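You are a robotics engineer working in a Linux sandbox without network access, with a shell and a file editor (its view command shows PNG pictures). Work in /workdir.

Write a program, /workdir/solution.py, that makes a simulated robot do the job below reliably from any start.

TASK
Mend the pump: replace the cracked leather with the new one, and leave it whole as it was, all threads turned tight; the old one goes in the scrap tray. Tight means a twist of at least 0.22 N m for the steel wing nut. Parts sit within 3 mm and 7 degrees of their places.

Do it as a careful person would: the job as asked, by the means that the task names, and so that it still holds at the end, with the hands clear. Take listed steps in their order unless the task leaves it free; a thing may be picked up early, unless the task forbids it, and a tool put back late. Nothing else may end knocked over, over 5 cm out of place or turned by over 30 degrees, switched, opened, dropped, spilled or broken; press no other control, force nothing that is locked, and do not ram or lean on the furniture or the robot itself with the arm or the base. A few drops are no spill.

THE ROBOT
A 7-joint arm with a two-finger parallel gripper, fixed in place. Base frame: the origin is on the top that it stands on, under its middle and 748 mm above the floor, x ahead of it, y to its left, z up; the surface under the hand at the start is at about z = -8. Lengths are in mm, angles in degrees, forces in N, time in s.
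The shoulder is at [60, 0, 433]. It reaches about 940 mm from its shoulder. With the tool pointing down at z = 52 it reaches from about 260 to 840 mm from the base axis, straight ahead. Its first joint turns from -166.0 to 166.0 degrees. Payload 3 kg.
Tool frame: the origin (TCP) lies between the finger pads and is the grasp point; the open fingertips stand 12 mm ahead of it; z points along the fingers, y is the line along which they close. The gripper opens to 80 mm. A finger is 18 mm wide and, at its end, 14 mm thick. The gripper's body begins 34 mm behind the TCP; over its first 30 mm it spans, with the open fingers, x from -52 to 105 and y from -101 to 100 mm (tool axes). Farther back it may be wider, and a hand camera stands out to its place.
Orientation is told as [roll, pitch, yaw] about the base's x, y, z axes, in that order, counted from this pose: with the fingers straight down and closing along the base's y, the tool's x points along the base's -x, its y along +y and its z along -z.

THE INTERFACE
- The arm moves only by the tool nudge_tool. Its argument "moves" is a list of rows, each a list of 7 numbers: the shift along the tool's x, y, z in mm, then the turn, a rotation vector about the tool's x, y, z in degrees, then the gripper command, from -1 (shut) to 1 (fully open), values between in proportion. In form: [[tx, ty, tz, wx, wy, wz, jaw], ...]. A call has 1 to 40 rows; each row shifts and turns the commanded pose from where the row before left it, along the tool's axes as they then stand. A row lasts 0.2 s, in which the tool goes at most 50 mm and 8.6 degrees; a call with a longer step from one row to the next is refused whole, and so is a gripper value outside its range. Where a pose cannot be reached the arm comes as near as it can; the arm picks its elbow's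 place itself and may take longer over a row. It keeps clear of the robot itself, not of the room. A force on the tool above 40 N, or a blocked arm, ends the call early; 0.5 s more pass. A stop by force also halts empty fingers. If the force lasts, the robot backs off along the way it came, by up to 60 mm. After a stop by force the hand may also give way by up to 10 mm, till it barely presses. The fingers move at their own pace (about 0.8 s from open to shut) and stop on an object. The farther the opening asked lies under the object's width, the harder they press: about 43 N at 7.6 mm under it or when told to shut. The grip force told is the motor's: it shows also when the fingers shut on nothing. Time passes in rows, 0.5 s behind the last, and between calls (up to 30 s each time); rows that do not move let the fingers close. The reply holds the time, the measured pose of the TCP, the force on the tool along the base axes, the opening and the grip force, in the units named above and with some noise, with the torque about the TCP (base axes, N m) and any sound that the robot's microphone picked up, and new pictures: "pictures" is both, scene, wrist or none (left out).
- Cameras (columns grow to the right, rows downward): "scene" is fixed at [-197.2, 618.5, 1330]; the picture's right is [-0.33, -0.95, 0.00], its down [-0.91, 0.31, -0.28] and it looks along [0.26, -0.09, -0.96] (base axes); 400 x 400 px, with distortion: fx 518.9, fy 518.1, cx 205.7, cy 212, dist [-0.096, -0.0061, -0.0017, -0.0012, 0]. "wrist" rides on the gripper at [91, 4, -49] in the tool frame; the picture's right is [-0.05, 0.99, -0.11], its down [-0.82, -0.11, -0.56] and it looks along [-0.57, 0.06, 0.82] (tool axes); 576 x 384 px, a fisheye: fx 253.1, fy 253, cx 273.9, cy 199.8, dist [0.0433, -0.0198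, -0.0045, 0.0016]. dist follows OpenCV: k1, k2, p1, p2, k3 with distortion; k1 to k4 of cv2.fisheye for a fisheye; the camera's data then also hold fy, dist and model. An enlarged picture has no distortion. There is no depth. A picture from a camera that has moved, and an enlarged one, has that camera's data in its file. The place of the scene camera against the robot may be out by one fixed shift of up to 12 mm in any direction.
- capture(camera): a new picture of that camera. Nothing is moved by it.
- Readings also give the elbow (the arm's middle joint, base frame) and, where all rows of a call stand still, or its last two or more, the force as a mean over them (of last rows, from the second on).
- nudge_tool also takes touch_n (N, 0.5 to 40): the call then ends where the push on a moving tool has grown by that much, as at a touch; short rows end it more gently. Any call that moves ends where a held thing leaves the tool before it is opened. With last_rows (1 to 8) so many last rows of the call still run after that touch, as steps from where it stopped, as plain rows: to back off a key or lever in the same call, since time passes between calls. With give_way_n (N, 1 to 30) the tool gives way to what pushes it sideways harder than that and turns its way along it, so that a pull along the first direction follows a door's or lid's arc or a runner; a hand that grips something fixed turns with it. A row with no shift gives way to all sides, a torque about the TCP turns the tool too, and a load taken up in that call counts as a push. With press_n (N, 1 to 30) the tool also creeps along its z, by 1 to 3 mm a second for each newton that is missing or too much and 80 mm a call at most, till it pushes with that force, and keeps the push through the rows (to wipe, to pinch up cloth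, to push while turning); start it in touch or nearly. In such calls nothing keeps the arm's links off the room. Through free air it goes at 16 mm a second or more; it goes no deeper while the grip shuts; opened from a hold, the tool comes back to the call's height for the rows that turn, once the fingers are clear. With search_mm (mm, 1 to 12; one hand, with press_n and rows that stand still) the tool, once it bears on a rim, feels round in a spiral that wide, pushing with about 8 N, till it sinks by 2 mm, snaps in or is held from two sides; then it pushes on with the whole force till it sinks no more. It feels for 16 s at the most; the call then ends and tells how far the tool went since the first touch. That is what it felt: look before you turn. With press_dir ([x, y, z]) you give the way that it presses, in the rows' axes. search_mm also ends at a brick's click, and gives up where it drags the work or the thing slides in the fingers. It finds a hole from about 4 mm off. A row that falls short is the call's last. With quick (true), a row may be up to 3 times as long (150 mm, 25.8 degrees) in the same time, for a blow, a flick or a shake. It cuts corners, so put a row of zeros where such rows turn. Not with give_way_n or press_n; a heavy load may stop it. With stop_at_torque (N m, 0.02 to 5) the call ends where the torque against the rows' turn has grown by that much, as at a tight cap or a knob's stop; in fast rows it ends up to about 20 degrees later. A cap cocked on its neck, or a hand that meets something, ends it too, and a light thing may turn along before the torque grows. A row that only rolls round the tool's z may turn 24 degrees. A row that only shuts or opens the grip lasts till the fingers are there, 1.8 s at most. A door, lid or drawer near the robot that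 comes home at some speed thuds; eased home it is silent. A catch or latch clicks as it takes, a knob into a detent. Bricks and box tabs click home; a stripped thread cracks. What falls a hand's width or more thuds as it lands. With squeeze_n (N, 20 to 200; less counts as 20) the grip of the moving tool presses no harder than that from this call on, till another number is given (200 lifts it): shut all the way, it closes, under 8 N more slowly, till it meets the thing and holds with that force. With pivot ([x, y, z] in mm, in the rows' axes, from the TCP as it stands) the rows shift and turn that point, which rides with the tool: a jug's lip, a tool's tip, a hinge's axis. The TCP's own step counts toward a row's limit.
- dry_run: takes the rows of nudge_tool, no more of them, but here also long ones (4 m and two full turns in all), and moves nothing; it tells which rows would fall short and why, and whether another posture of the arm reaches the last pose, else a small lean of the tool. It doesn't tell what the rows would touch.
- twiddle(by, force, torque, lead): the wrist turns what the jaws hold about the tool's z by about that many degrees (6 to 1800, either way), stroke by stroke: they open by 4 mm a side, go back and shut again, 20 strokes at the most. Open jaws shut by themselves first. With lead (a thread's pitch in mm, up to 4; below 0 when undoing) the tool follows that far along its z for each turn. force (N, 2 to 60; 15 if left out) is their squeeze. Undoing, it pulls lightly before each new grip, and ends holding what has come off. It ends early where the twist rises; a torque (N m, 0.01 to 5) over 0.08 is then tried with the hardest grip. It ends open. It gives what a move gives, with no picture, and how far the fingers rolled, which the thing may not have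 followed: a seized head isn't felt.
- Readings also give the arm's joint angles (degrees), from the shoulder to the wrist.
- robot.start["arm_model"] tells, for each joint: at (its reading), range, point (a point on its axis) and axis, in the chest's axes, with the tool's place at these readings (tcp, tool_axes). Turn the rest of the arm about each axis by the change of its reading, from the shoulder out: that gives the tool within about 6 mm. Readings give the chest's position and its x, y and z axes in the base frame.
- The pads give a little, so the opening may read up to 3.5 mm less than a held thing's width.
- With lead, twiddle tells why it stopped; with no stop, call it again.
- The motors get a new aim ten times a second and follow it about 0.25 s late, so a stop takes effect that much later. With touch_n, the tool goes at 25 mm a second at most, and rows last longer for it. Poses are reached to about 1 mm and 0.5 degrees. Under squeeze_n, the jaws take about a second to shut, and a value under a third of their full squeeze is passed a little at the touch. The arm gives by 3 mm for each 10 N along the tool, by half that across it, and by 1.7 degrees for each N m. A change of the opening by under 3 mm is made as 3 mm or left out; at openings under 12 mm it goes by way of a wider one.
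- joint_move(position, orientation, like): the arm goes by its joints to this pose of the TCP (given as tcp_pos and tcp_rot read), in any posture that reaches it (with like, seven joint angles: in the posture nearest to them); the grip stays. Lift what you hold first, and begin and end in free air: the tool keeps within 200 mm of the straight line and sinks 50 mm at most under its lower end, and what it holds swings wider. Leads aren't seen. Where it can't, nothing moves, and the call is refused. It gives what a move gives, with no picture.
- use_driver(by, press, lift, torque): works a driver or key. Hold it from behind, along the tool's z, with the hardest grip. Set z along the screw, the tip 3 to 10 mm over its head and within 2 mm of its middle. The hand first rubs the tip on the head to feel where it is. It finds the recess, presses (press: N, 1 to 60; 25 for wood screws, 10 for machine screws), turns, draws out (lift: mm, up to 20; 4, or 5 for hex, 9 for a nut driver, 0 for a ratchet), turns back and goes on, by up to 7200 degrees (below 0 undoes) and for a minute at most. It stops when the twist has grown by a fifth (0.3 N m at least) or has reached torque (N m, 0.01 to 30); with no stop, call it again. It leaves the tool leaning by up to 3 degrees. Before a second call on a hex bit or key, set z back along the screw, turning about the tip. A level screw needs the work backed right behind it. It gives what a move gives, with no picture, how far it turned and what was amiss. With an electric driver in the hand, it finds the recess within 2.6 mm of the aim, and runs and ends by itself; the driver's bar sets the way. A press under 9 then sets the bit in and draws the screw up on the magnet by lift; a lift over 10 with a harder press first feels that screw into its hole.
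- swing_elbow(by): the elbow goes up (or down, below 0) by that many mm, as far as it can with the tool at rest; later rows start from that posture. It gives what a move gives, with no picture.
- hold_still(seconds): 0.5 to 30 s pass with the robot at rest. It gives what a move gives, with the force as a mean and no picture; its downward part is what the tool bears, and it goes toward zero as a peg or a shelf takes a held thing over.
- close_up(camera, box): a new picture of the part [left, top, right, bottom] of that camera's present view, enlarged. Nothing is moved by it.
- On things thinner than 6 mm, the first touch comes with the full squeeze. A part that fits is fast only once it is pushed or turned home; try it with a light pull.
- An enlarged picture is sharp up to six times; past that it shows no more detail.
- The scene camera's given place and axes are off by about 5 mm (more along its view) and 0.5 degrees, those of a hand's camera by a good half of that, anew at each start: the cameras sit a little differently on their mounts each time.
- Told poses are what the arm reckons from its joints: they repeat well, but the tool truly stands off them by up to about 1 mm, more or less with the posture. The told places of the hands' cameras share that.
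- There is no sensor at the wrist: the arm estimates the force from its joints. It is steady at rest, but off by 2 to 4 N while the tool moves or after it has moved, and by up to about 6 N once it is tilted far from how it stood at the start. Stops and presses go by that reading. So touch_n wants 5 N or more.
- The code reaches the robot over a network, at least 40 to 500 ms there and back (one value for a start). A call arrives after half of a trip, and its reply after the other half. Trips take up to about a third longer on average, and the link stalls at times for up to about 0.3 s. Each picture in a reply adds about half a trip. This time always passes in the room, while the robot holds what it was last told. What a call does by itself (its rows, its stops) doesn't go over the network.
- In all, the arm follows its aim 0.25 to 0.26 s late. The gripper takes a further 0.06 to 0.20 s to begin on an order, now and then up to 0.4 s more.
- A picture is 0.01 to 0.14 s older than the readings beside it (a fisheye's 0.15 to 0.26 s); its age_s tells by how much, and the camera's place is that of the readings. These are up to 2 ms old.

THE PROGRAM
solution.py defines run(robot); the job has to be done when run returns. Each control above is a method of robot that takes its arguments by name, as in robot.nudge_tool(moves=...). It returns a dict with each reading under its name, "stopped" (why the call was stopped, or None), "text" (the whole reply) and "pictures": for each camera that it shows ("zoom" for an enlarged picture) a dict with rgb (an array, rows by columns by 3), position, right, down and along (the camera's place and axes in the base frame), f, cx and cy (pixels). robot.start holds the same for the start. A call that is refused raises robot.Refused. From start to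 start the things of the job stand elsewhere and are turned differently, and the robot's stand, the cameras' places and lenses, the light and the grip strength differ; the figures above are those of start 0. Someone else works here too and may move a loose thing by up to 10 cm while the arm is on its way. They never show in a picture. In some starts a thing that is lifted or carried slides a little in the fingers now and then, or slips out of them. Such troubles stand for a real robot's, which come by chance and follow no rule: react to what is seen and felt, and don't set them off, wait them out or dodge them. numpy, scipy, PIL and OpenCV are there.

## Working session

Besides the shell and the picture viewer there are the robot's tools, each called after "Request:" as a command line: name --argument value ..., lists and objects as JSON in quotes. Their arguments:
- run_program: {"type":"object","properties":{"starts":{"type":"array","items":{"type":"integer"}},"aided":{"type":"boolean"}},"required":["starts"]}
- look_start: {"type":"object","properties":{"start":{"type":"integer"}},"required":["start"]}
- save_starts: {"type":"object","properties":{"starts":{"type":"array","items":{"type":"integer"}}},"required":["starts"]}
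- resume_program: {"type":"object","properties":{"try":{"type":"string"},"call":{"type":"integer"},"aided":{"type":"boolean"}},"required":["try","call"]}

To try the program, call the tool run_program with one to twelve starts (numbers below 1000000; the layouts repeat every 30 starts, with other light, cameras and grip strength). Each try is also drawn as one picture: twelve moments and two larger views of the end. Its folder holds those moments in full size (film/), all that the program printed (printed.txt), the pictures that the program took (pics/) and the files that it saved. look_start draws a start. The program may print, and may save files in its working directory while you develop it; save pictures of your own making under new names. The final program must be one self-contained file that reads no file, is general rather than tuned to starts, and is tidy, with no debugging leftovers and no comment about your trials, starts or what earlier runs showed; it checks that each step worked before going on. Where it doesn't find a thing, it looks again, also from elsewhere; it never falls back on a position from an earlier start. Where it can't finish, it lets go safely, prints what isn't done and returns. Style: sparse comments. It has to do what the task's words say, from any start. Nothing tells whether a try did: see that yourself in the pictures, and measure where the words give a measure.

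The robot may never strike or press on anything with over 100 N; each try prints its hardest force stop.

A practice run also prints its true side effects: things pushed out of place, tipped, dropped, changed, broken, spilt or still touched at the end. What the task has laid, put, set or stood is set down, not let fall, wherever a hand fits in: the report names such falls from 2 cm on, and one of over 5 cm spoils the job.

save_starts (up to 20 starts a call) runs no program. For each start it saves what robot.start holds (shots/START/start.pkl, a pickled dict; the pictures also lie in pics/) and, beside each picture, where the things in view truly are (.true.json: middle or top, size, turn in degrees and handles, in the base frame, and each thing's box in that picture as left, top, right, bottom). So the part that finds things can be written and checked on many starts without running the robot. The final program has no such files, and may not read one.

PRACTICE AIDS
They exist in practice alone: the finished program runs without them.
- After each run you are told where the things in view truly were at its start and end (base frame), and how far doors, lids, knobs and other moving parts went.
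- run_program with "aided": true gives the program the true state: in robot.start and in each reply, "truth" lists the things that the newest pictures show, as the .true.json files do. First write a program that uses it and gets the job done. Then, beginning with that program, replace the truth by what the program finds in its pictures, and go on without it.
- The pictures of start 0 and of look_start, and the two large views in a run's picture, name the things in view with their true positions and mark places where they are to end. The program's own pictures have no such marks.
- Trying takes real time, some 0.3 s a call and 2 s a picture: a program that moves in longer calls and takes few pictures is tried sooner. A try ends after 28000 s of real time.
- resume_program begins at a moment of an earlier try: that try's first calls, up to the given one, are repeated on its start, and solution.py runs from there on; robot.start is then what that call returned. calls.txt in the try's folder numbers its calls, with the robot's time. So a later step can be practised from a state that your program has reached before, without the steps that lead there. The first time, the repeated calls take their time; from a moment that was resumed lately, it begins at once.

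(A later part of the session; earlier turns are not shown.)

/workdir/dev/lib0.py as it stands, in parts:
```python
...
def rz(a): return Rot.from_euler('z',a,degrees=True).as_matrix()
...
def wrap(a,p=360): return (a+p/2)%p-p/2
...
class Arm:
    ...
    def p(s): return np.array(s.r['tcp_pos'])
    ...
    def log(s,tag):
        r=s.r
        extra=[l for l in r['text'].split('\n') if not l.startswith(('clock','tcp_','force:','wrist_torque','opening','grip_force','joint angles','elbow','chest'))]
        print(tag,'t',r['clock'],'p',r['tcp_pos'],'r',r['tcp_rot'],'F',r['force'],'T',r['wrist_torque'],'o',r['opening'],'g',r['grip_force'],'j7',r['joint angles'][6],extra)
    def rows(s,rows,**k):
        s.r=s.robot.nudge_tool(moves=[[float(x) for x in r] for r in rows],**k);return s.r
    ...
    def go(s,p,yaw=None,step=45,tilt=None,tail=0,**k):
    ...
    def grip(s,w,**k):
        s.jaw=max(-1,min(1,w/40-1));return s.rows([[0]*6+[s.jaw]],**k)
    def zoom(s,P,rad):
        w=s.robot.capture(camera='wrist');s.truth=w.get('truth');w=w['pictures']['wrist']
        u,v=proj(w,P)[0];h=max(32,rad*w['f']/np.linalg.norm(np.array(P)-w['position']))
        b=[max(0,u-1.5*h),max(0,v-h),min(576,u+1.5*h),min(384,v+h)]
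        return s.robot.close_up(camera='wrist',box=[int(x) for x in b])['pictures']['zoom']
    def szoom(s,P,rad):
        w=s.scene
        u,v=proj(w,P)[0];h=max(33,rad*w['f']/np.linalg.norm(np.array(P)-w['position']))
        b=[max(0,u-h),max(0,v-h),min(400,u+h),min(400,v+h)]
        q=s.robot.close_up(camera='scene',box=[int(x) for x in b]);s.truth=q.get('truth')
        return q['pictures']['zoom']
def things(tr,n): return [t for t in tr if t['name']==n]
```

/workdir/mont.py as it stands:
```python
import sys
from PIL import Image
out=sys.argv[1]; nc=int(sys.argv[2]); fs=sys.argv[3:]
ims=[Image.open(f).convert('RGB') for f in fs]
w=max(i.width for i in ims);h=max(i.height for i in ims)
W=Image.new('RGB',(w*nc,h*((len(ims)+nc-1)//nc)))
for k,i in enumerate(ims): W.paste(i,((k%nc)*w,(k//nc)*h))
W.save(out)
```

View /workdir/v/a.png

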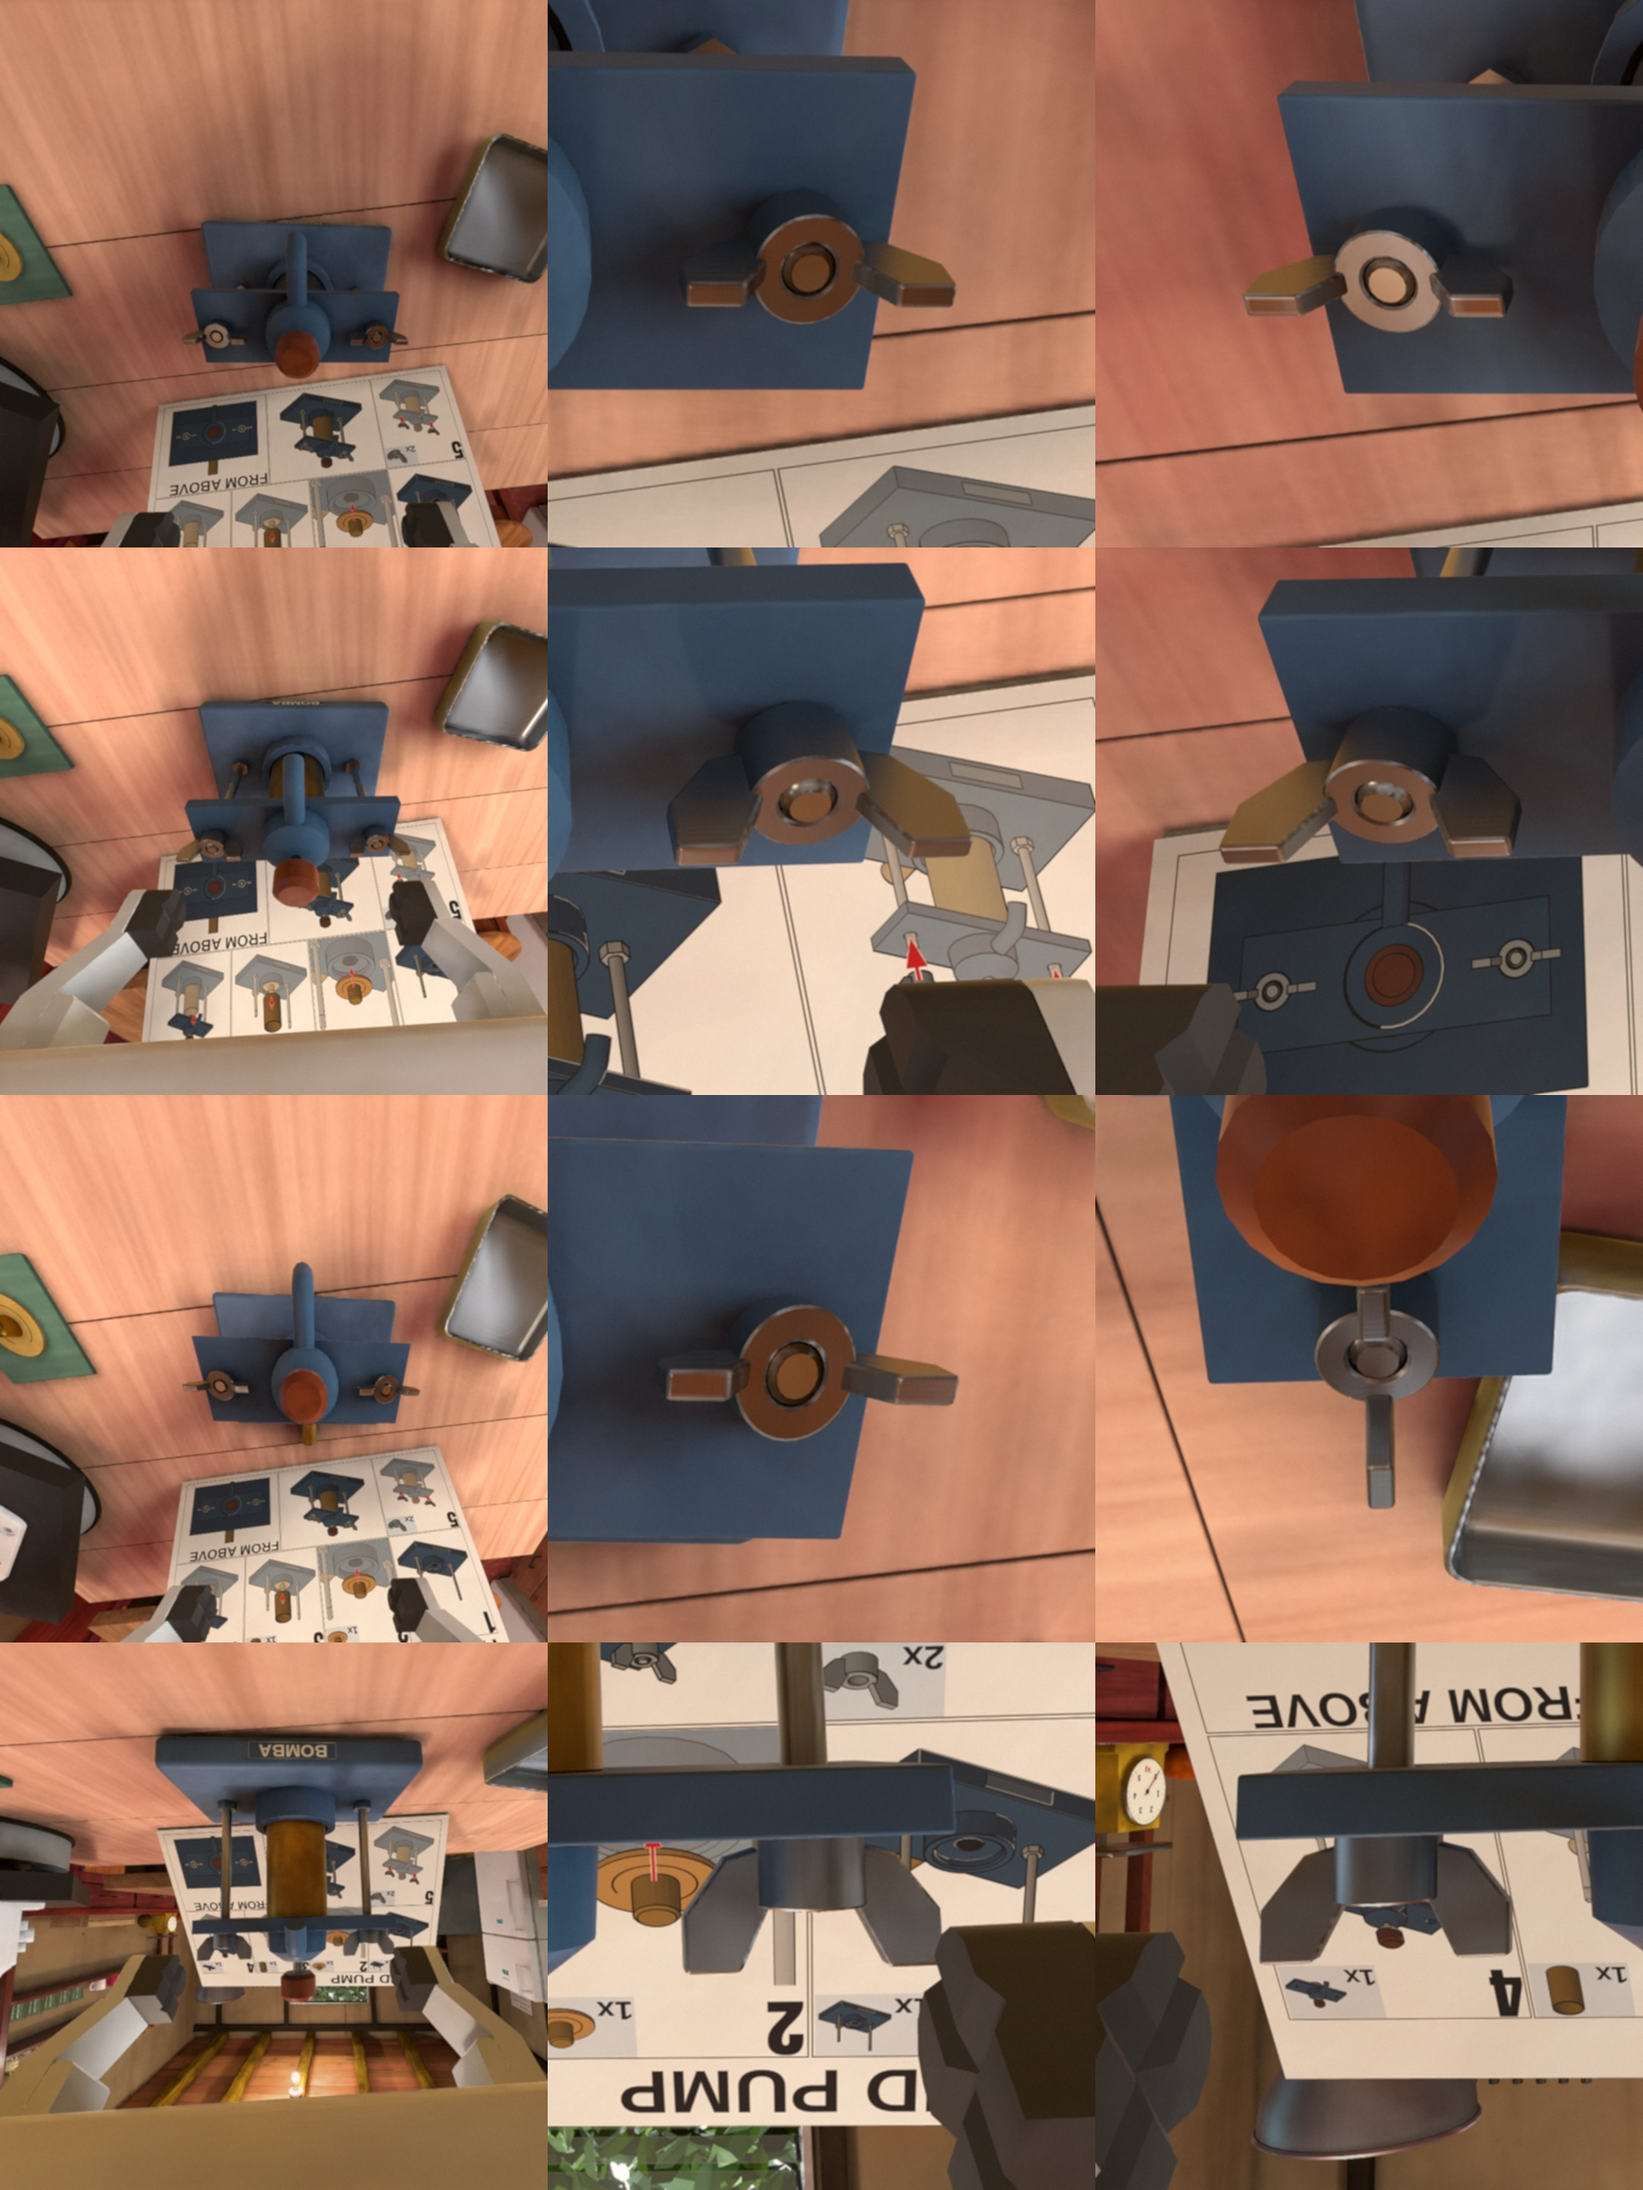

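```bash
cd /workdir; sed -i "s/'elbow','chest'))/'elbow','chest','joints allow'))/" dev/lib0.py; cat > dev/e2.py <<'E'
def run(robot):
    a=Arm(robot);tr=robot.start['truth'];a.scene=robot.start['pictures']['scene']
    b=things(tr,'brass pump barrel')[0];c=np.array(b['centre']);yaw=b['yaw']
    Rp=rz(yaw)
    nuts=sorted(things(tr,'steel wing nut'),key=lambda t:-(Rp.T@t['centre'])[0])
    n=np.array(nuts[0]['centre']);z0=nuts[0]['foot_top_z'][0]
    a.go([*a.p[:2],400])
    a.go([*n[:2],400],yaw+180)
    a.grip(36)
    P=np.array([*n[:2],z0+60])
    for i in range(4):
        a.go(P,yaw+180);a.log('conv %s'%P)
    for i in range(3):
        a.rows([[0.3,0,0,0,0,0,a.jaw]]);a.log('small')
    for h in(20,17,15,13,11,9,7):
        a.go([*n[:2],z0+h+12],yaw+180,touch_n=8);a.log('h%d'%h)
        a.grip(0,squeeze_n=20);a.log('   shut')
        if h in(15,7):
            a.zoom(n,30);a.szoom(n+[0,0,30],120);a.szoom(n+[0,0,10],50)
        a.grip(36)
    a.go([*n[:2],z0+80],yaw+180)
    a.go([*n[:2],z0+80],yaw+120);a.szoom(a.p+[0,0,40],120)
    a.go([*n[:2],z0+80],yaw+210);a.szoom(a.p+[0,0,40],120)
    a.go([*n[:2],z0+80],yaw+300);a.szoom(a.p+[0,0,40],120)
E
cat dev/lib0.py dev/e2.py > solution.py
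```

```text
(no output)
```

Request:
run_program --starts '[9]' --aided true

```text
start 9: the program ran to its end; ended at 68 s after 46 calls; force stops 0; side effects: none; picture: runs/005_start9/film.png
truly, at the start (base frame, mm): hand pump foot middle [73.0, -569.0, 70.0], turned 126.0 degrees; new leather middle [-58.0, -284.0, 12.0], turned 128.0 degrees; brass pump barrel middle [85.0, -560.0, 81.0], turned 126.0 degrees; blue pump head middle [101.0, -548.0, 151.0], turned 126.0 degrees; steel wing nut middle [121.0, -610.0, 147.0], turned 126.0 degrees; steel wing nut middle [48.0, -509.0, 147.0], turned 126.0 degrees; scrap top [264.0, -738.0, -5.0], turned 152.0 degrees
truly, at the end (base frame, mm): hand pump foot middle [73.0, -569.0, 70.0], turned 126.0 degrees; new leather middle [-58.0, -284.0, 12.0], turned 128.0 degrees; brass pump barrel middle [85.0, -560.0, 81.0], turned 126.0 degrees; blue pump head middle [101.0, -548.0, 151.0], turned 126.0 degrees; steel wing nut middle [121.0, -610.0, 147.0], turned 126.0 degrees; steel wing nut middle [48.0, -509.0, 147.0], turned 126.0 degrees; scrap top [264.0, -738.0, -5.0], turned 152.0 degrees; hand pump leaflet middle [-162.0, -657.0, 123.0], turned 124.0 degrees; spares board middle [-58.0, -284.0, -4.0], turned 128.0 degrees; scrap tray middle [264.0, -738.0, 6.0], turned 152.0 degrees
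7 -38.5 []
conv [  48. -509.  195.] t 10.1 p [48.5, -508.5, 195.7] r [0.1, 0.0, -54.2] F [-0.2, -2.3, 0.8] T [0.25, -0.25, 0.12] o 35.7 g 0.0 j7 -38.2 []
small t 11.2 p [48.5, -508.4, 195.5] r [0.2, 0.1, -54.2] F [-0.2, -2.4, 0.8] T [0.25, -0.23, 0.12] o 35.7 g 0.1 j7 -38.2 []
small t 12.3 p [47.5, -508.4, 195.6] r [0.2, 0.1, -54.2] F [-0.2, -2.9, 1.1] T [0.33, -0.18, 0.1] o 35.7 g 0.1 j7 -38.4 []
small t 13.4 p [47.6, -508.4, 195.6] r [0.2, 0.1, -54.2] F [-0.3, -3.0, 1.1] T [0.34, -0.19, 0.11] o 35.7 g 0.1 j7 -38.4 []
h20 t 15.5 p [48.0, -508.8, 166.8] r [-0.2, -0.2, -53.7] F [-1.9, -2.1, 2.6] T [0.29, -0.25, 0.25] o 35.7 g 0.1 j7 -38.9 []
   shut t 18.2 p [48.0, -508.7, 166.5] r [-0.2, -0.1, -53.7] F [-1.9, -2.0, 2.5] T [0.28, -0.24, 0.25] o 0.0 g 0.1 j7 -38.9 ['mean force: [-1.85, -2.1, 2.49]']
h17 t 20.9 p [48.1, -508.6, 164.5] r [-0.2, -0.1, -54.2] F [0.4, -1.4, 0.7] T [0.11, -0.11, 0.22] o 35.9 g 0.0 j7 -38.5 []
   shut t 23.6 p [48.1, -508.8, 164.4] r [0.2, 0.1, -54.2] F [-0.3, -0.8, 1.4] T [0.09, -0.04, 0.24] o 0.0 g 0.1 j7 -38.7 ['mean force: [-0.13, -0.85, 1.19]']
h15 t 26.1 p [48.1, -508.7, 162.5] r [-0.2, -0.2, -54.2] F [0.8, -1.3, 2.3] T [0.09, 0.01, 0.21] o 36.1 g 0.0 j7 -38.5 []
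   shut t 28.9 p [48.2, -509.2, 162.0] r [-0.1, -0.2, -54.1] F [1.8, -1.2, 1.5] T [-0.13, -0.32, -0.02] o 3.1 g 41.4 j7 -38.7 ['mean force: [-0.52, -0.98, 1.48]']
h13 t 33.8 p [47.7, -509.0, 159.6] r [0.3, 0.0, -53.7] F [-0.1, -1.2, 1.6] T [0.15, -0.22, 0.16] o 36.1 g 0.1 j7 -39.6 []
   shut t 37.2 p [48.4, -509.0, 161.6] r [0.1, -0.2, -53.4] F [0.2, 1.2, 5.4] T [0.07, -0.14, 0.36] o 3.1 g 21.1 j7 -39.7 ['mean force: [0.22, 0.09, 3.54]']
h11 t 40.3 p [47.2, -509.0, 156.2] r [0.2, 0.5, -54.7] F [0.1, -2.3, 1.7] T [0.32, 0.1, 0.18] o 36.3 g 0.0 j7 -38.3 []
   shut t 42.6 p [47.7, -508.6, 156.2] r [0.1, 0.5, -54.6] F [0.7, 2.0, 1.6] T [0.19, -0.14, 0.15] o 18.3 g 20.1 j7 -38.1 ['mean force: [-0.03, -0.26, 1.08]']
h9 t 45.2 p [47.9, -508.2, 156.0] r [0.0, -0.2, -54.1] F [-1.7, -2.0, 1.0] T [0.18, -0.19, 0.03] o 36.1 g 0.2 j7 -39.1 []
   shut t 47.5 p [47.8, -508.3, 155.9] r [0.0, -0.2, -54.1] F [-4.2, -1.2, 1.3] T [0.21, -0.19, 0.06] o 18.3 g 19.2 j7 -39.1 ['mean force: [-2.47, -1.76, 1.17]']
h7 t 50.1 p [48.3, -509.7, 155.0] r [0.0, -0.2, -54.1] F [-0.5, -1.5, 3.5] T [0.01, -0.15, 0.11] o 36.1 g 0.1 j7 -39.0 []
   shut t 52.4 p [48.5, -509.6, 155.0] r [0.0, -0.2, -54.1] F [-0.3, -1.2, 3.8] T [0.06, -0.13, 0.1] o 18.5 g 19.9 j7 -39.0 ['mean force: [-0.35, -1.35, 3.73]']
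```

```bash
cd /workdir; d=$(ls -d runs/* | tail -1); python3 mont.py v/a.png 3 $d/pics/*zoom*.png; head -12 $d/printed.txt
```

```text
conv [  48. -509.  195.] t 6.7 p [47.6, -509.6, 195.3] r [0.1, 0.1, -54.2] F [-0.3, -1.9, 2.1] T [0.34, -0.2, 0.1] o 35.7 g 0.0 j7 -38.3 []
conv [  48. -509.  195.] t 7.8 p [47.4, -508.2, 194.6] r [0.1, 0.1, -54.2] F [-0.2, -1.4, 1.5] T [0.19, -0.07, 0.07] o 35.7 g 0.0 j7 -38.3 []
conv [  48. -509.  195.] t 8.9 p [48.2, -509.5, 194.7] r [-0.2, -0.2, -53.7] F [-1.3, -0.4, 1.8] T [-0.01, -0.15, 0.23] o 35.7 g 0.1 j7 -38.5 []
conv [  48. -509.  195.] t 10.1 p [48.5, -508.5, 195.7] r [0.1, 0.0, -54.2] F [-0.2, -2.3, 0.8] T [0.25, -0.25, 0.12] o 35.7 g 0.0 j7 -38.2 []
small t 11.2 p [48.5, -508.4, 195.5] r [0.2, 0.1, -54.2] F [-0.2, -2.4, 0.8] T [0.25, -0.23, 0.12] o 35.7 g 0.1 j7 -38.2 []
small t 12.3 p [47.5, -508.4, 195.6] r [0.2, 0.1, -54.2] F [-0.2, -2.9, 1.1] T [0.33, -0.18, 0.1] o 35.7 g 0.1 j7 -38.4 []
small t 13.4 p [47.6, -508.4, 195.6] r [0.2, 0.1, -54.2] F [-0.3, -3.0, 1.1] T [0.34, -0.19, 0.11] o 35.7 g 0.1 j7 -38.4 []
h20 t 15.5 p [48.0, -508.8, 166.8] r [-0.2, -0.2, -53.7] F [-1.9, -2.1, 2.6] T [0.29, -0.25, 0.25] o 35.7 g 0.1 j7 -38.9 []
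   shut t 18.2 p [48.0, -508.7, 166.5] r [-0.2, -0.1, -53.7] F [-1.9, -2.0, 2.5] T [0.28, -0.24, 0.25] o 0.0 g 0.1 j7 -38.9 ['mean force: [-1.85, -2.1, 2.49]']
h17 t 20.9 p [48.1, -508.6, 164.5] r [-0.2, -0.1, -54.2] F [0.4, -1.4, 0.7] T [0.11, -0.11, 0.22] o 35.9 g 0.0 j7 -38.5 []
   shut t 23.6 p [48.1, -508.8, 164.4] r [0.2, 0.1, -54.2] F [-0.3, -0.8, 1.4] T [0.09, -0.04, 0.24] o 0.0 g 0.1 j7 -38.7 ['mean force: [-0.13, -0.85, 1.19]']
h15 t 26.1 p [48.1, -508.7, 162.5] r [-0.2, -0.2, -54.2] F [0.8, -1.3, 2.3] T [0.09, 0.01, 0.21] o 36.1 g 0.0 j7 -38.5 []
```

View /workdir/v/a.png

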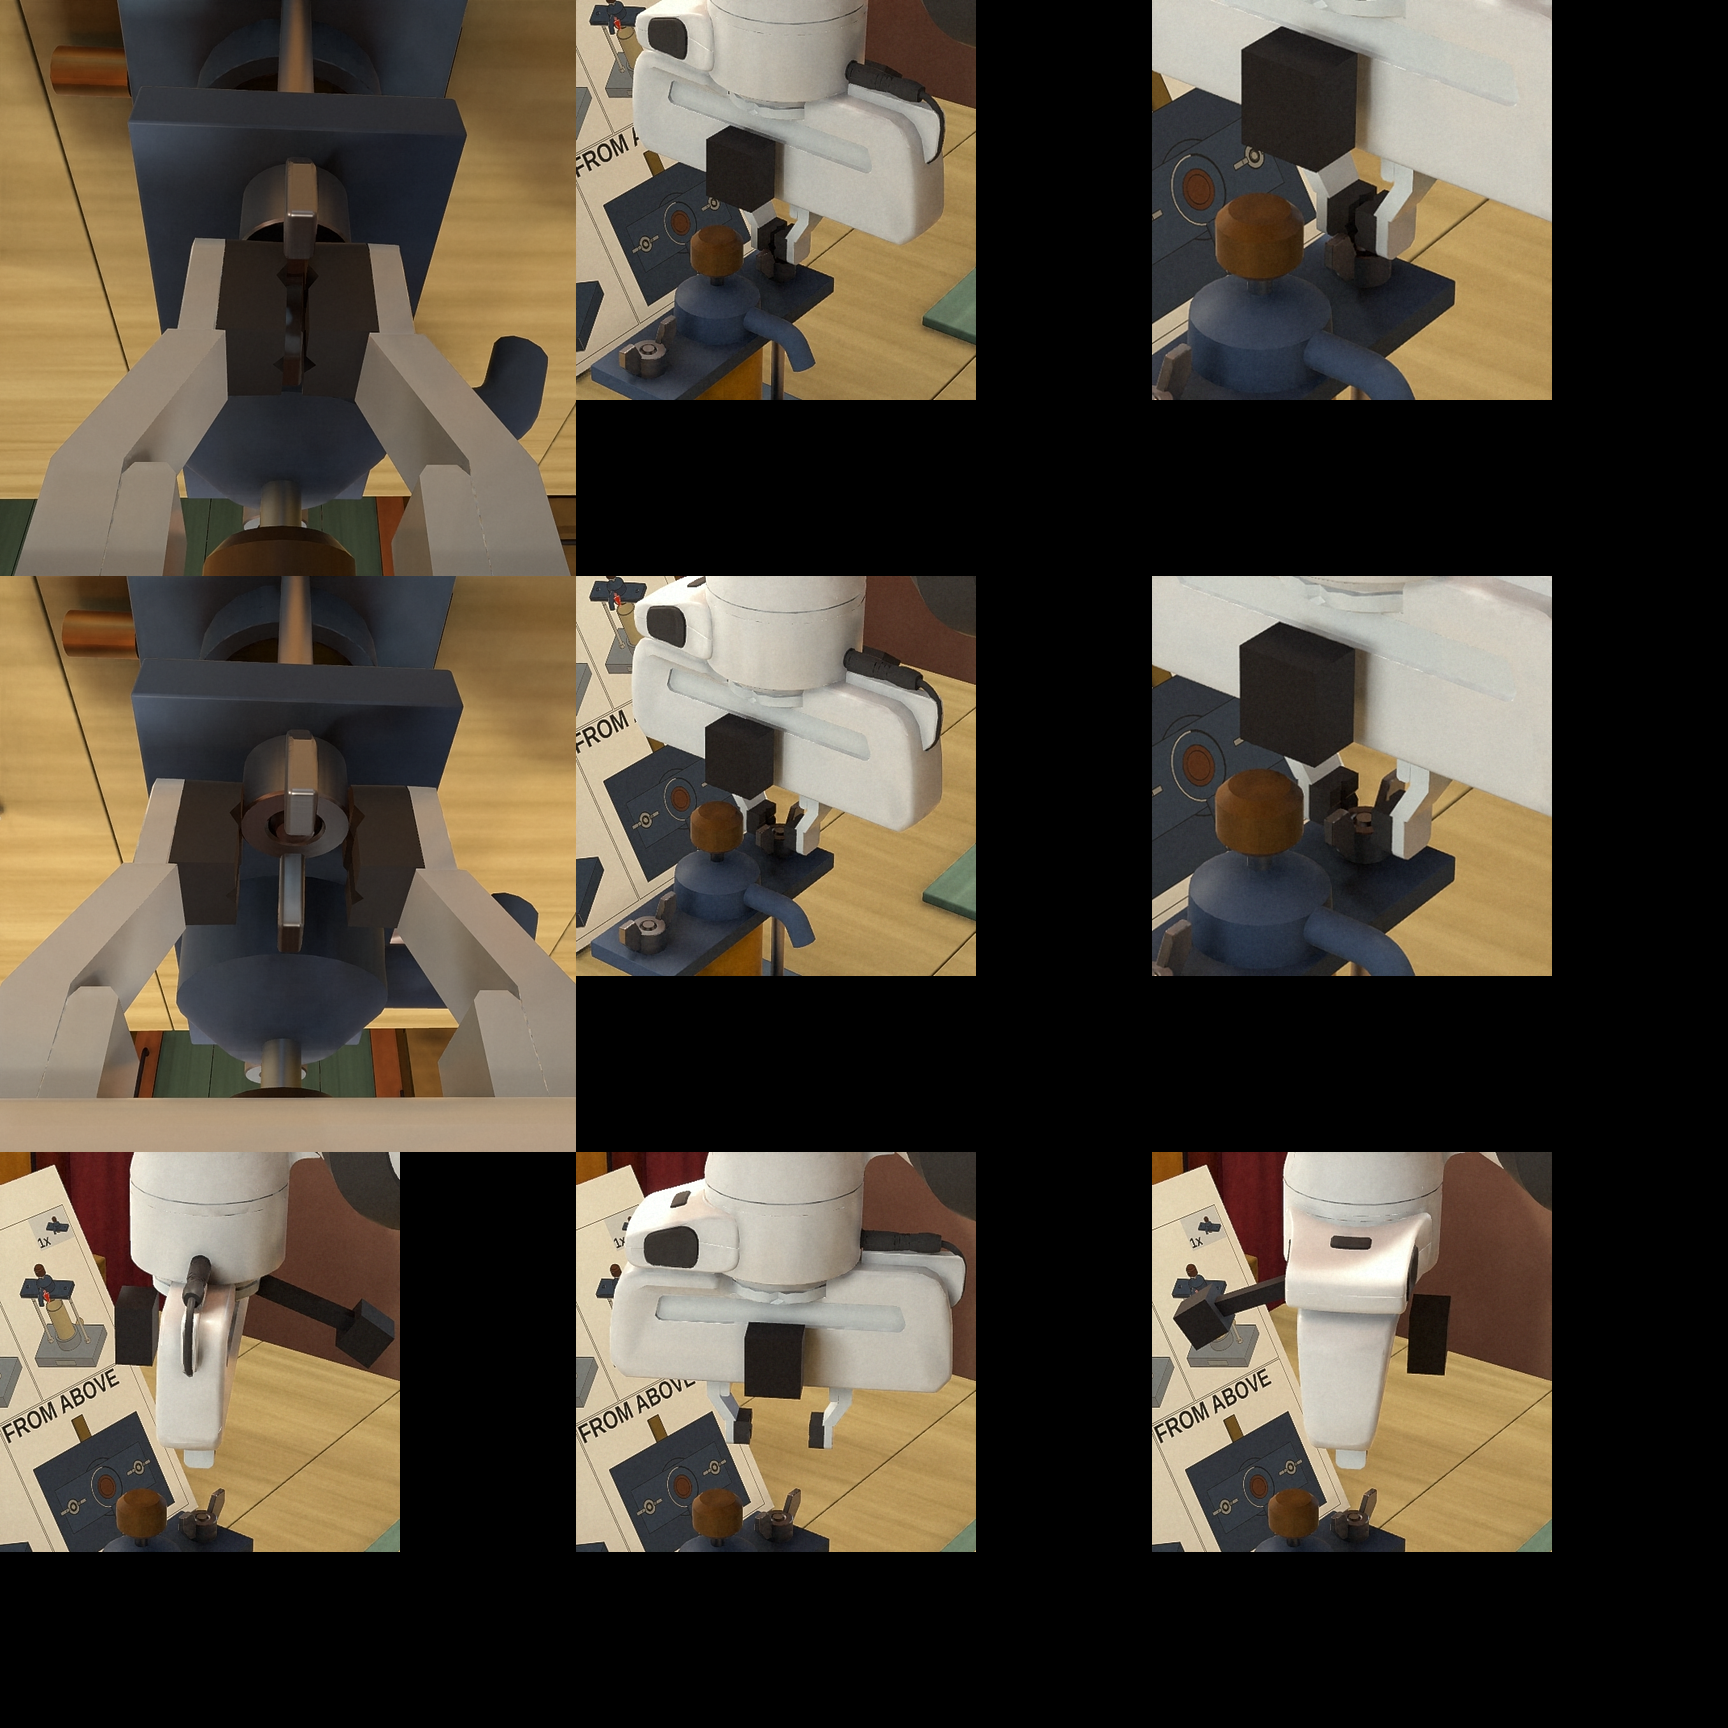

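```bash
cd /workdir; cat > dev/e3.py <<'E'
def run(robot):
    a=Arm(robot);tr=robot.start['truth'];a.scene=robot.start['pictures']['scene']
    b=things(tr,'brass pump barrel')[0];c=np.array(b['centre']);yaw=b['yaw']
    Rp=rz(yaw)
    nuts=sorted(things(tr,'steel wing nut'),key=lambda t:-(Rp.T@t['centre'])[0])
    n=np.array(nuts[0]['centre']);z0=nuts[0]['foot_top_z'][0]
    def state():
        t=robot.capture(camera='wrist')['truth']
        q=min(things(t,'steel wing nut'),key=lambda t:np.linalg.norm(t['centre']-n))
        print('    NUT',q['centre'],q['yaw'],q['tilt'],q['foot_top_z'],[(f['centre'],f['yaw']) for f in things(t,'hand pump foot')])
        return q
    a.go([*a.p[:2],400])
    a.go([*n[:2],400],yaw+180)
    a.grip(28)
    q=nuts[0]
    for i in range(14):
        y=yaw+130+wrap(q['yaw']-yaw-130,180)
        z=q['foot_top_z'][0]
        a.go([*n[:2],z+40],y)
        a.go([*n[:2],z+18],y,touch_n=8);a.log('down')
        a.grip(0,squeeze_n=60);a.log('shut')
        if i==0:
            for k in range(6):
                a.rows([[0,0,0,0,0,-5,-1]]);a.log('t5')
            a.rows([[0,0,-0.1,0,0,-15,-1]]*10);a.log('turned')
        else:
            a.rows([[0,0,-0.1,0,0,-20,-1]]*9);a.log('turned')
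        q=state()
        a.rows([[0,0,-1,0,0,0,-1]]*3,touch_n=6);a.log('pull')
        q2=state()
        if q2['foot_top_z'][0]-q['foot_top_z'][0]>=2 and a.r['force'][2]>-4:
            a.rows([[0,0,-1,0,0,0,-1]]*15,touch_n=6);a.log('pull2');state()
            if not a.r['stopped']:break
        a.grip(28)
        a.go([*n[:2],z+40])
        q=state()
    a.zoom(n,30);a.szoom(n,40)
E
cat dev/lib0.py dev/e3.py > solution.py
```

```text
(no output)
```

Request:
run_program --starts '[1]' --aided true

```text
start 1: the program ran to its end; ended at 203 s after 141 calls; force stops 0; side effects: pp nut is still touched; picture: runs/006_start1/film.png
truly, at the start (base frame, mm): hand pump foot middle [225.0, 459.0, 63.0], turned -126.0 degrees; new leather middle [-11.0, 255.0, 14.0], turned -134.0 degrees; brass pump barrel middle [214.0, 467.0, 73.0], turned -126.0 degrees; blue pump head middle [201.0, 477.0, 133.0], turned -126.0 degrees; steel wing nut middle [246.0, 510.0, 130.0], turned -126.0 degrees; steel wing nut middle [183.0, 423.0, 130.0], turned -126.0 degrees; scrap top [386.0, 601.0, -1.0], turned -121.0 degrees; hand pump leaflet middle [486.0, 312.0, 128.0], turned -158.0 degrees
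truly, at the end (base frame, mm): hand pump foot middle [225.0, 459.0, 63.0], turned -126.0 degrees; new leather middle [-11.0, 255.0, 14.0], turned -134.0 degrees; brass pump barrel middle [214.0, 466.0, 73.0], turned -126.0 degrees; blue pump head middle [201.0, 476.0, 133.0], turned -126.0 degrees; steel wing nut middle [246.0, 510.0, 130.0], turned -126.0 degrees; steel wing nut middle [183.0, 422.0, 156.0], turned 24.0 degrees; scrap top [386.0, 601.0, -1.0], turned -121.0 degrees; spares board middle [-11.0, 255.0, -1.0], turned -134.0 degrees; scrap tray middle [386.0, 601.0, 9.0], turned -121.0 degrees; hand pump leaflet middle [486.0, 312.0, 128.0], turned -158.0 degrees
 [182.6, 422.7, 143.4] r [0.1, 0.0, -155.8] F [1.1, -0.8, -2.1] T [-0.02, 0.25, 0.22] o 15.4 g 30.8 j7 -89.0 []
    NUT [183.0, 423.0, 136.0] 24.0 0 [126.0, 146.0] [([225.0, 459.0, 63.0], -126.0)]
pull t 168.3 p [182.6, 422.7, 143.4] r [0.1, 0.0, -155.9] F [1.1, -0.8, -1.8] T [-0.03, 0.26, 0.23] o 15.4 g 30.9 j7 -89.0 ["stopped in row 3: the force on the tool changed by as much as was asked; the commanded pose now lies on the row's line, as far along as the tool got"]
    NUT [183.0, 423.0, 136.0] 24.0 0 [126.0, 146.0] [([225.0, 459.0, 63.0], -126.0)]
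    NUT [183.0, 423.0, 136.0] 24.0 0 [126.0, 146.0] [([225.0, 459.0, 63.0], -126.0)]
down t 177.5 p [182.9, 422.7, 143.7] r [0.0, 0.0, 24.0] F [-1.2, -0.3, -0.5] T [-0.02, -0.09, 0.09] o 27.6 g 0.0 j7 67.0 []
shut t 178.8 p [182.8, 422.9, 143.9] r [0.1, 0.0, 24.0] F [-1.9, 1.4, -0.6] T [-0.12, -0.11, 0.1] o 15.4 g 31.6 j7 67.0 ['mean force: [-1.61, 0.72, -0.48]']
turned t 181.3 p [183.3, 423.1, 144.7] r [0.2, 0.1, -155.6] F [0.6, -1.0, -0.5] T [0.08, -0.15, 0.26] o 15.4 g 31.0 j7 -88.8 []
    NUT [183.0, 423.0, 137.0] -156.0 0 [127.0, 147.0] [([225.0, 459.0, 63.0], -126.0)]
pull t 182.9 p [183.3, 423.1, 144.7] r [0.2, 0.2, -155.8] F [0.4, -1.4, -0.6] T [0.04, -0.13, 0.25] o 15.4 g 30.8 j7 -88.7 ["stopped in row 3: the force on the tool changed by as much as was asked; the commanded pose now lies on the row's line, as far along as the tool got"]
    NUT [183.0, 423.0, 137.0] -156.0 0 [127.0, 147.0] [([225.0, 459.0, 63.0], -126.0)]
    NUT [183.0, 423.0, 137.0] -156.0 0 [127.0, 147.0] [([225.0, 459.0, 63.0], -126.0)]
down t 192.1 p [182.6, 422.4, 144.4] r [0.0, 0.0, 24.4] F [-0.1, -1.1, -2.5] T [0.24, -0.02, 0.1] o 27.6 g 0.1 j7 67.0 []
shut t 193.4 p [182.5, 422.7, 144.6] r [0.1, 0.0, 24.4] F [0.1, 1.4, -1.9] T [0.12, 0.14, 0.08] o 15.4 g 31.4 j7 67.0 ['mean force: [0.07, 0.22, -2.2]']
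turned t 195.9 p [183.0, 422.6, 145.7] r [0.1, 0.1, -155.8] F [2.1, -0.5, -1.7] T [0.02, 0.21, -0.07] o 15.4 g 30.7 j7 -88.6 []
    NUT [183.0, 423.0, 138.0] 24.0 0 [127.0, 148.0] [([225.0, 459.0, 63.0], -126.0)]
pull t 197.5 p [183.1, 422.6, 149.0] r [0.1, 0.1, -155.8] F [2.2, -0.2, -1.8] T [-0.08, 0.27, 0.08] o 15.4 g 31.1 j7 -89.1 []
    NUT [182.0, 423.0, 141.0] 24.0 0 [130.0, 151.0] [([225.0, 459.0, 63.0], -126.0)]
pull2 t 201.5 p [183.2, 422.4, 164.0] r [0.1, 0.1, -155.8] F [-0.1, 0.5, -0.7] T [-0.25, -0.1, 0.06] o 15.4 g 30.8 j7 -91.6 []
    NUT [183.0, 422.0, 156.0] 24.0 0 [146.0, 166.0] [([225.0, 459.0, 63.0], -126.0)]
```

```bash
cd /workdir; d=$(ls -d runs/* | tail -1); python3 mont.py v/a.png 2 $d/pics/*zoom*.png; head -c -2500 $d/printed.txt | head -50 | cut -c1-250
```

```text
down t 7.7 p [183.3, 422.5, 138.4] r [-0.1, -0.1, 54.0] F [1.1, -1.7, -0.5] T [0.12, -0.03, 0.07] o 27.6 g 0.1 j7 23.8 []
shut t 8.9 p [182.6, 422.9, 138.3] r [0.4, 0.1, 54.1] F [-1.7, 1.2, 0.2] T [0.0, 0.15, 0.01] o 15.4 g 31.2 j7 22.8 ['mean force: [-0.86, 0.25, -0.03]']
t5 t 9.8 p [182.4, 422.6, 138.3] r [0.0, 0.1, 58.7] F [-2.1, -0.1, 0.9] T [0.03, -0.14, 0.15] o 15.4 g 30.3 j7 19.8 []
t5 t 10.7 p [182.6, 423.0, 138.3] r [0.1, 0.1, 63.7] F [0.4, 2.8, 0.5] T [0.01, -0.01, 0.0] o 15.4 g 31.0 j7 15.7 []
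t5 t 11.6 p [182.4, 422.5, 138.3] r [0.1, 0.1, 68.8] F [-3.2, -0.7, -1.0] T [0.13, -0.01, 0.24] o 15.0 g 30.6 j7 11.7 []
t5 t 12.6 p [182.6, 422.8, 138.3] r [0.1, 0.1, 73.9] F [0.3, 0.6, -1.4] T [-0.15, 0.02, 0.16] o 14.7 g 31.2 j7 7.7 []
t5 t 13.4 p [182.6, 422.7, 138.3] r [0.1, 0.1, 78.4] F [0.0, -0.8, -0.3] T [0.09, -0.05, -0.09] o 14.7 g 31.2 j7 4.1 []
t5 t 14.3 p [182.6, 422.7, 138.3] r [0.1, 0.1, 83.4] F [-0.2, -1.2, -1.8] T [0.1, -0.18, -0.11] o 14.7 g 31.3 j7 0.2 []
turned t 17.0 p [182.9, 423.0, 138.7] r [-0.2, 0.1, -125.9] F [0.7, 3.4, -1.9] T [0.07, 0.11, -0.03] o 14.7 g 31.1 j7 -125.7 []
    NUT [183.0, 423.0, 130.0] 28.0 0 [120.0, 141.0] [([225.0, 459.0, 63.0], -126.0)]
pull t 18.6 p [182.9, 422.9, 138.7] r [-0.1, 0.1, -125.8] F [1.2, 0.7, -1.5] T [-0.05, 0.17, 0.06] o 14.7 g 30.6 j7 -125.7 ["stopped in row 3: the force on the tool changed by as much as was asked; the commanded pose now lies on the row's line, as fa
    NUT [183.0, 423.0, 130.0] 29.0 0 [120.0, 141.0] [([225.0, 459.0, 63.0], -126.0)]
    NUT [183.0, 423.0, 130.0] 29.0 0 [120.0, 141.0] [([225.0, 459.0, 63.0], -126.0)]
down t 28.6 p [183.1, 422.5, 138.3] r [-0.2, 0.1, 29.0] F [1.3, 0.3, -0.7] T [0.05, 0.17, 0.23] o 27.6 g 0.1 j7 49.7 []
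shut t 29.9 p [182.9, 423.4, 138.5] r [-0.1, 0.1, 29.1] F [0.0, 2.8, -0.8] T [-0.04, 0.07, 0.23] o 15.4 g 31.0 j7 49.7 ['mean force: [0.55, 1.75, -0.72]']
turned t 32.4 p [182.7, 422.8, 139.2] r [0.1, 0.0, -150.9] F [-3.3, -0.7, 0.2] T [0.1, -0.09, 0.25] o 15.4 g 31.3 j7 -100.8 []
    NUT [183.0, 423.0, 131.0] -152.0 0 [121.0, 141.0] [([225.0, 459.0, 63.0], -126.0)]
pull t 34.1 p [182.7, 422.8, 139.2] r [0.1, 0.0, -151.0] F [-0.6, -0.4, -0.9] T [0.1, -0.06, 0.27] o 15.4 g 31.4 j7 -100.7 ["stopped in row 3: the force on the tool changed by as much as was asked; the commanded pose now lies on the row's line, as fa
    NUT [183.0, 423.0, 131.0] -152.0 0 [121.0, 141.0] [([225.0, 459.0, 63.0], -126.0)]
    NUT [183.0, 423.0, 131.0] -152.0 0 [121.0, 141.0] [([225.0, 459.0, 63.0], -126.0)]
down t 43.3 p [182.8, 423.0, 139.1] r [0.1, -0.2, 28.1] F [-0.2, -1.1, -0.6] T [-0.06, -0.1, 0.1] o 27.6 g 0.0 j7 54.2 []
shut t 44.3 p [182.8, 422.9, 138.8] r [0.1, -0.2, 28.1] F [-0.5, -0.9, -0.7] T [-0.05, -0.11, 0.1] o 15.4 g 31.3 j7 54.2 ['mean force: [-0.35, -1.02, -0.61]']
turned t 46.8 p [182.8, 422.8, 139.4] r [0.0, 0.0, -151.7] F [0.6, -0.6, 0.1] T [0.08, -0.18, 0.11] o 15.4 g 30.5 j7 -97.8 []
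    NUT [183.0, 423.0, 132.0] 28.0 0 [121.0, 142.0] [([225.0, 459.0, 63.0], -126.0)]
pull t 48.3 p [182.8, 422.8, 139.4] r [0.0, 0.0, -151.8] F [0.3, -0.7, 0.1] T [0.08, -0.15, 0.13] o 15.4 g 31.3 j7 -97.7 ["stopped in row 3: the force on the tool changed by as much as was asked; the commanded pose now lies on the row's line, as far 
    NUT [183.0, 423.0, 132.0] 28.0 0 [121.0, 142.0] [([225.0, 459.0, 63.0], -126.0)]
    NUT [183.0, 423.0, 132.0] 28.0 0 [121.0, 142.0] [([225.0, 459.0, 63.0], -126.0)]
down t 57.5 p [183.1, 422.2, 139.0] r [-0.2, 0.0, 28.2] F [0.6, -0.9, 0.5] T [0.02, -0.14, 0.12] o 27.6 g 0.0 j7 56.7 []
shut t 58.8 p [182.7, 423.0, 139.1] r [0.0, -0.1, 28.2] F [-0.8, 1.0, 0.0] T [0.2, -0.08, 0.12] o 15.4 g 31.1 j7 56.7 ['mean force: [-0.4, 0.43, 0.14]']
turned t 61.3 p [182.9, 423.0, 139.7] r [0.2, 0.0, -151.6] F [-0.6, 2.5, -1.6] T [0.23, 0.06, 0.22] o 15.4 g 30.8 j7 -96.0 []
    NUT [183.0, 423.0, 132.0] -152.0 0 [122.0, 142.0] [([225.0, 459.0, 63.0], -126.0)]
pull t 62.8 p [182.9, 423.0, 139.7] r [0.2, 0.0, -151.5] F [0.3, -1.2, -1.2] T [0.19, 0.02, 0.24] o 15.4 g 31.3 j7 -96.0 ["stopped in row 3: the force on the tool changed by as much as was asked; the commanded pose now lies on the row's line, as far 
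    NUT [183.0, 423.0, 132.0] -152.0 0 [122.0, 142.0] [([225.0, 459.0, 63.0], -126.0)]
    NUT [183.0, 423.0, 132.0] -152.0 0 [122.0, 142.0] [([225.0, 459.0, 63.0], -126.0)]
down t 72.1 p [183.2, 423.2, 139.8] r [-0.3, 0.0, 28.2] F [0.4, -0.6, -1.1] T [0.1, 0.12, 0.22] o 27.6 g 0.0 j7 59.0 []
shut t 73.4 p [182.7, 423.2, 140.2] r [-0.3, -0.1, 28.3] F [-0.5, 0.0, -2.4] T [0.06, 0.04, 0.19] o 15.4 g 30.9 j7 59.1 ['mean force: [-0.23, -0.27, -2.2]']
turned t 75.9 p [182.8, 423.0, 140.9] r [0.3, 0.1, -151.9] F [1.7, 0.8, 0.1] T [-0.15, 0.14, 0.2] o 15.4 g 30.9 j7 -94.7 []
    NUT [183.0, 423.0, 133.0] 27.0 0 [123.0, 143.0] [([225.0, 459.0, 63.0], -126.0)]
pull t 77.4 p [182.8, 423.0, 140.9] r [0.3, 0.1, -152.0] F [1.9, 1.0, 0.1] T [-0.13, 0.18, 0.27] o 15.4 g 31.0 j7 -94.7 ["stopped in row 3: the force on the tool changed by as much as was asked; the commanded pose now lies on the row's line, as far a
    NUT [183.0, 423.0, 133.0] 27.0 0 [123.0, 143.0] [([225.0, 459.0, 63.0], -126.0)]
    NUT [183.0, 423.0, 133.0] 27.0 0 [123.0, 143.0] [([225.0, 459.0, 63.0], -126.0)]
down t 86.8 p [182.3, 422.6, 140.6] r [0.0, 0.3, 27.1] F [2.0, -0.8, -1.1] T [0.1, 0.18, 0.1] o 27.6 g 0.1 j7 60.7 []
shut t 88.0 p [182.2, 422.7, 140.7] r [0.0, 0.3, 27.1] F [1.3, 0.2, -0.9] T [0.05, 0.19, 0.07] o 15.4 g 31.0 j7 60.7 ['mean force: [1.53, -0.4, -0.9]']
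turned t 90.5 p [183.6, 423.4, 141.3] r [0.2, -0.1, -152.4] F [2.9, 1.0, -1.2] T [0.03, -0.13, 0.17] o 15.4 g 31.2 j7 -93.9 []
    NUT [183.0, 423.0, 133.0] -153.0 0 [123.0, 144.0] [([225.0, 459.0, 63.0], -126.0)]
pull t 92.1 p [183.6, 423.4, 141.3] r [0.2, -0.1, -152.6] F [1.4, 0.2, -1.4] T [0.04, -0.12, 0.18] o 15.4 g 31.1 j7 -93.8 ["stopped in row 3: the force on the tool changed by as much as was asked; the commanded pose now lies on the row's line, as far
    NUT [183.0, 423.0, 133.0] -153.0 0 [123.0, 144.0] [([225.0, 459.0, 63.0], -126.0)]
    NUT [183.0, 423.0, 133.0] -153.0 0 [123.0, 144.0] [([225.0, 459.0, 63.0], -126.0)]
down t 101.5 p [182.7, 422.7, 140.8] r [-0.1, 0.1, 27.2] F [0.6, -2.5, -1.2] T [0.31, 0.06, 0.17] o 27.6 g 0.1 j7 62.0 []
shut t 102.6 p [182.5, 423.0, 140.9] r [0.0, 0.1, 27.3] F [-0.6, 0.4, 0.0] T [0.23, -0.01, 0.17] o 15.4 g 30.9 j7 61.9 ['mean force: [-0.09, -0.92, -0.44]']
```

```bash
cd /workdir; cat > dev/e4.py <<'E'
def run(robot):
    a=Arm(robot);tr=robot.start['truth'];a.scene=robot.start['pictures']['scene']
    b=things(tr,'brass pump barrel')[0];c=np.array(b['centre']);yaw=b['yaw']
    Rp=rz(yaw)
    nuts=sorted(things(tr,'steel wing nut'),key=lambda t:-(Rp.T@t['centre'])[0])
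    n=np.array(nuts[0]['centre']);z0=nuts[0]['foot_top_z'][0]
    def state(tag):
        t=robot.capture(camera='wrist')['truth'];r=a.r
        q=min(things(t,'steel wing nut'),key=lambda t:np.linalg.norm(t['centre']-n))
        extra=[l for l in r['text'].split('\n') if not l.startswith(('clock','tcp_','force:','wrist_torque','opening','grip_force','joint','elbow','chest','mean force'))]
        print(tag,'hand %.1f nut %.0f'%(wrap(a.yaw-yaw-180),wrap(q['yaw']-yaw)),'Tz',r['wrist_torque'][2],'F',r['force'],'o',r['opening'],[f['yaw']-yaw for f in things(t,'hand pump foot')],extra)
        return q
    a.go([*a.p[:2],400])
    a.go([*n[:2],400],yaw+180)
    a.grip(28)
    a.go([*n[:2],z0+40],yaw+180)
    for d in(-3,-3,-3,-10,-10,3,3,3,3,10,10,10):
        a.rows([[0,0,0,0,0,d,a.jaw]]);state('air %d'%d)
    for t in(0.05,0.1,0.2):
        a.rows([[0,0,0,0,0,-5,a.jaw]]*8,stop_at_torque=t);state('air- %.2f'%t)
        a.rows([[0,0,0,0,0,5,a.jaw]]*8,stop_at_torque=t);state('air+ %.2f'%t)
    a.go([*n[:2],z0+40],yaw+180)
    a.go([*n[:2],z0+18],yaw+180,touch_n=8)
    a.grip(0,squeeze_n=200)
    for i in range(8):
        a.rows([[0,0,0,0,0,-10,-1]]);state('undo')
    for t in(0.1,0.1,0.15,0.2,0.25,0.3,0.3):
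        a.rows([[0,0,0,0,0,2,-1]]*20,stop_at_torque=t);state('tight %.2f'%t)
    for i in range(20):
        a.rows([[0,0,0,0,0,4,-1]]);state('more')
E
cat dev/lib0.py dev/e4.py > solution.py
```

```text
(no output)
```

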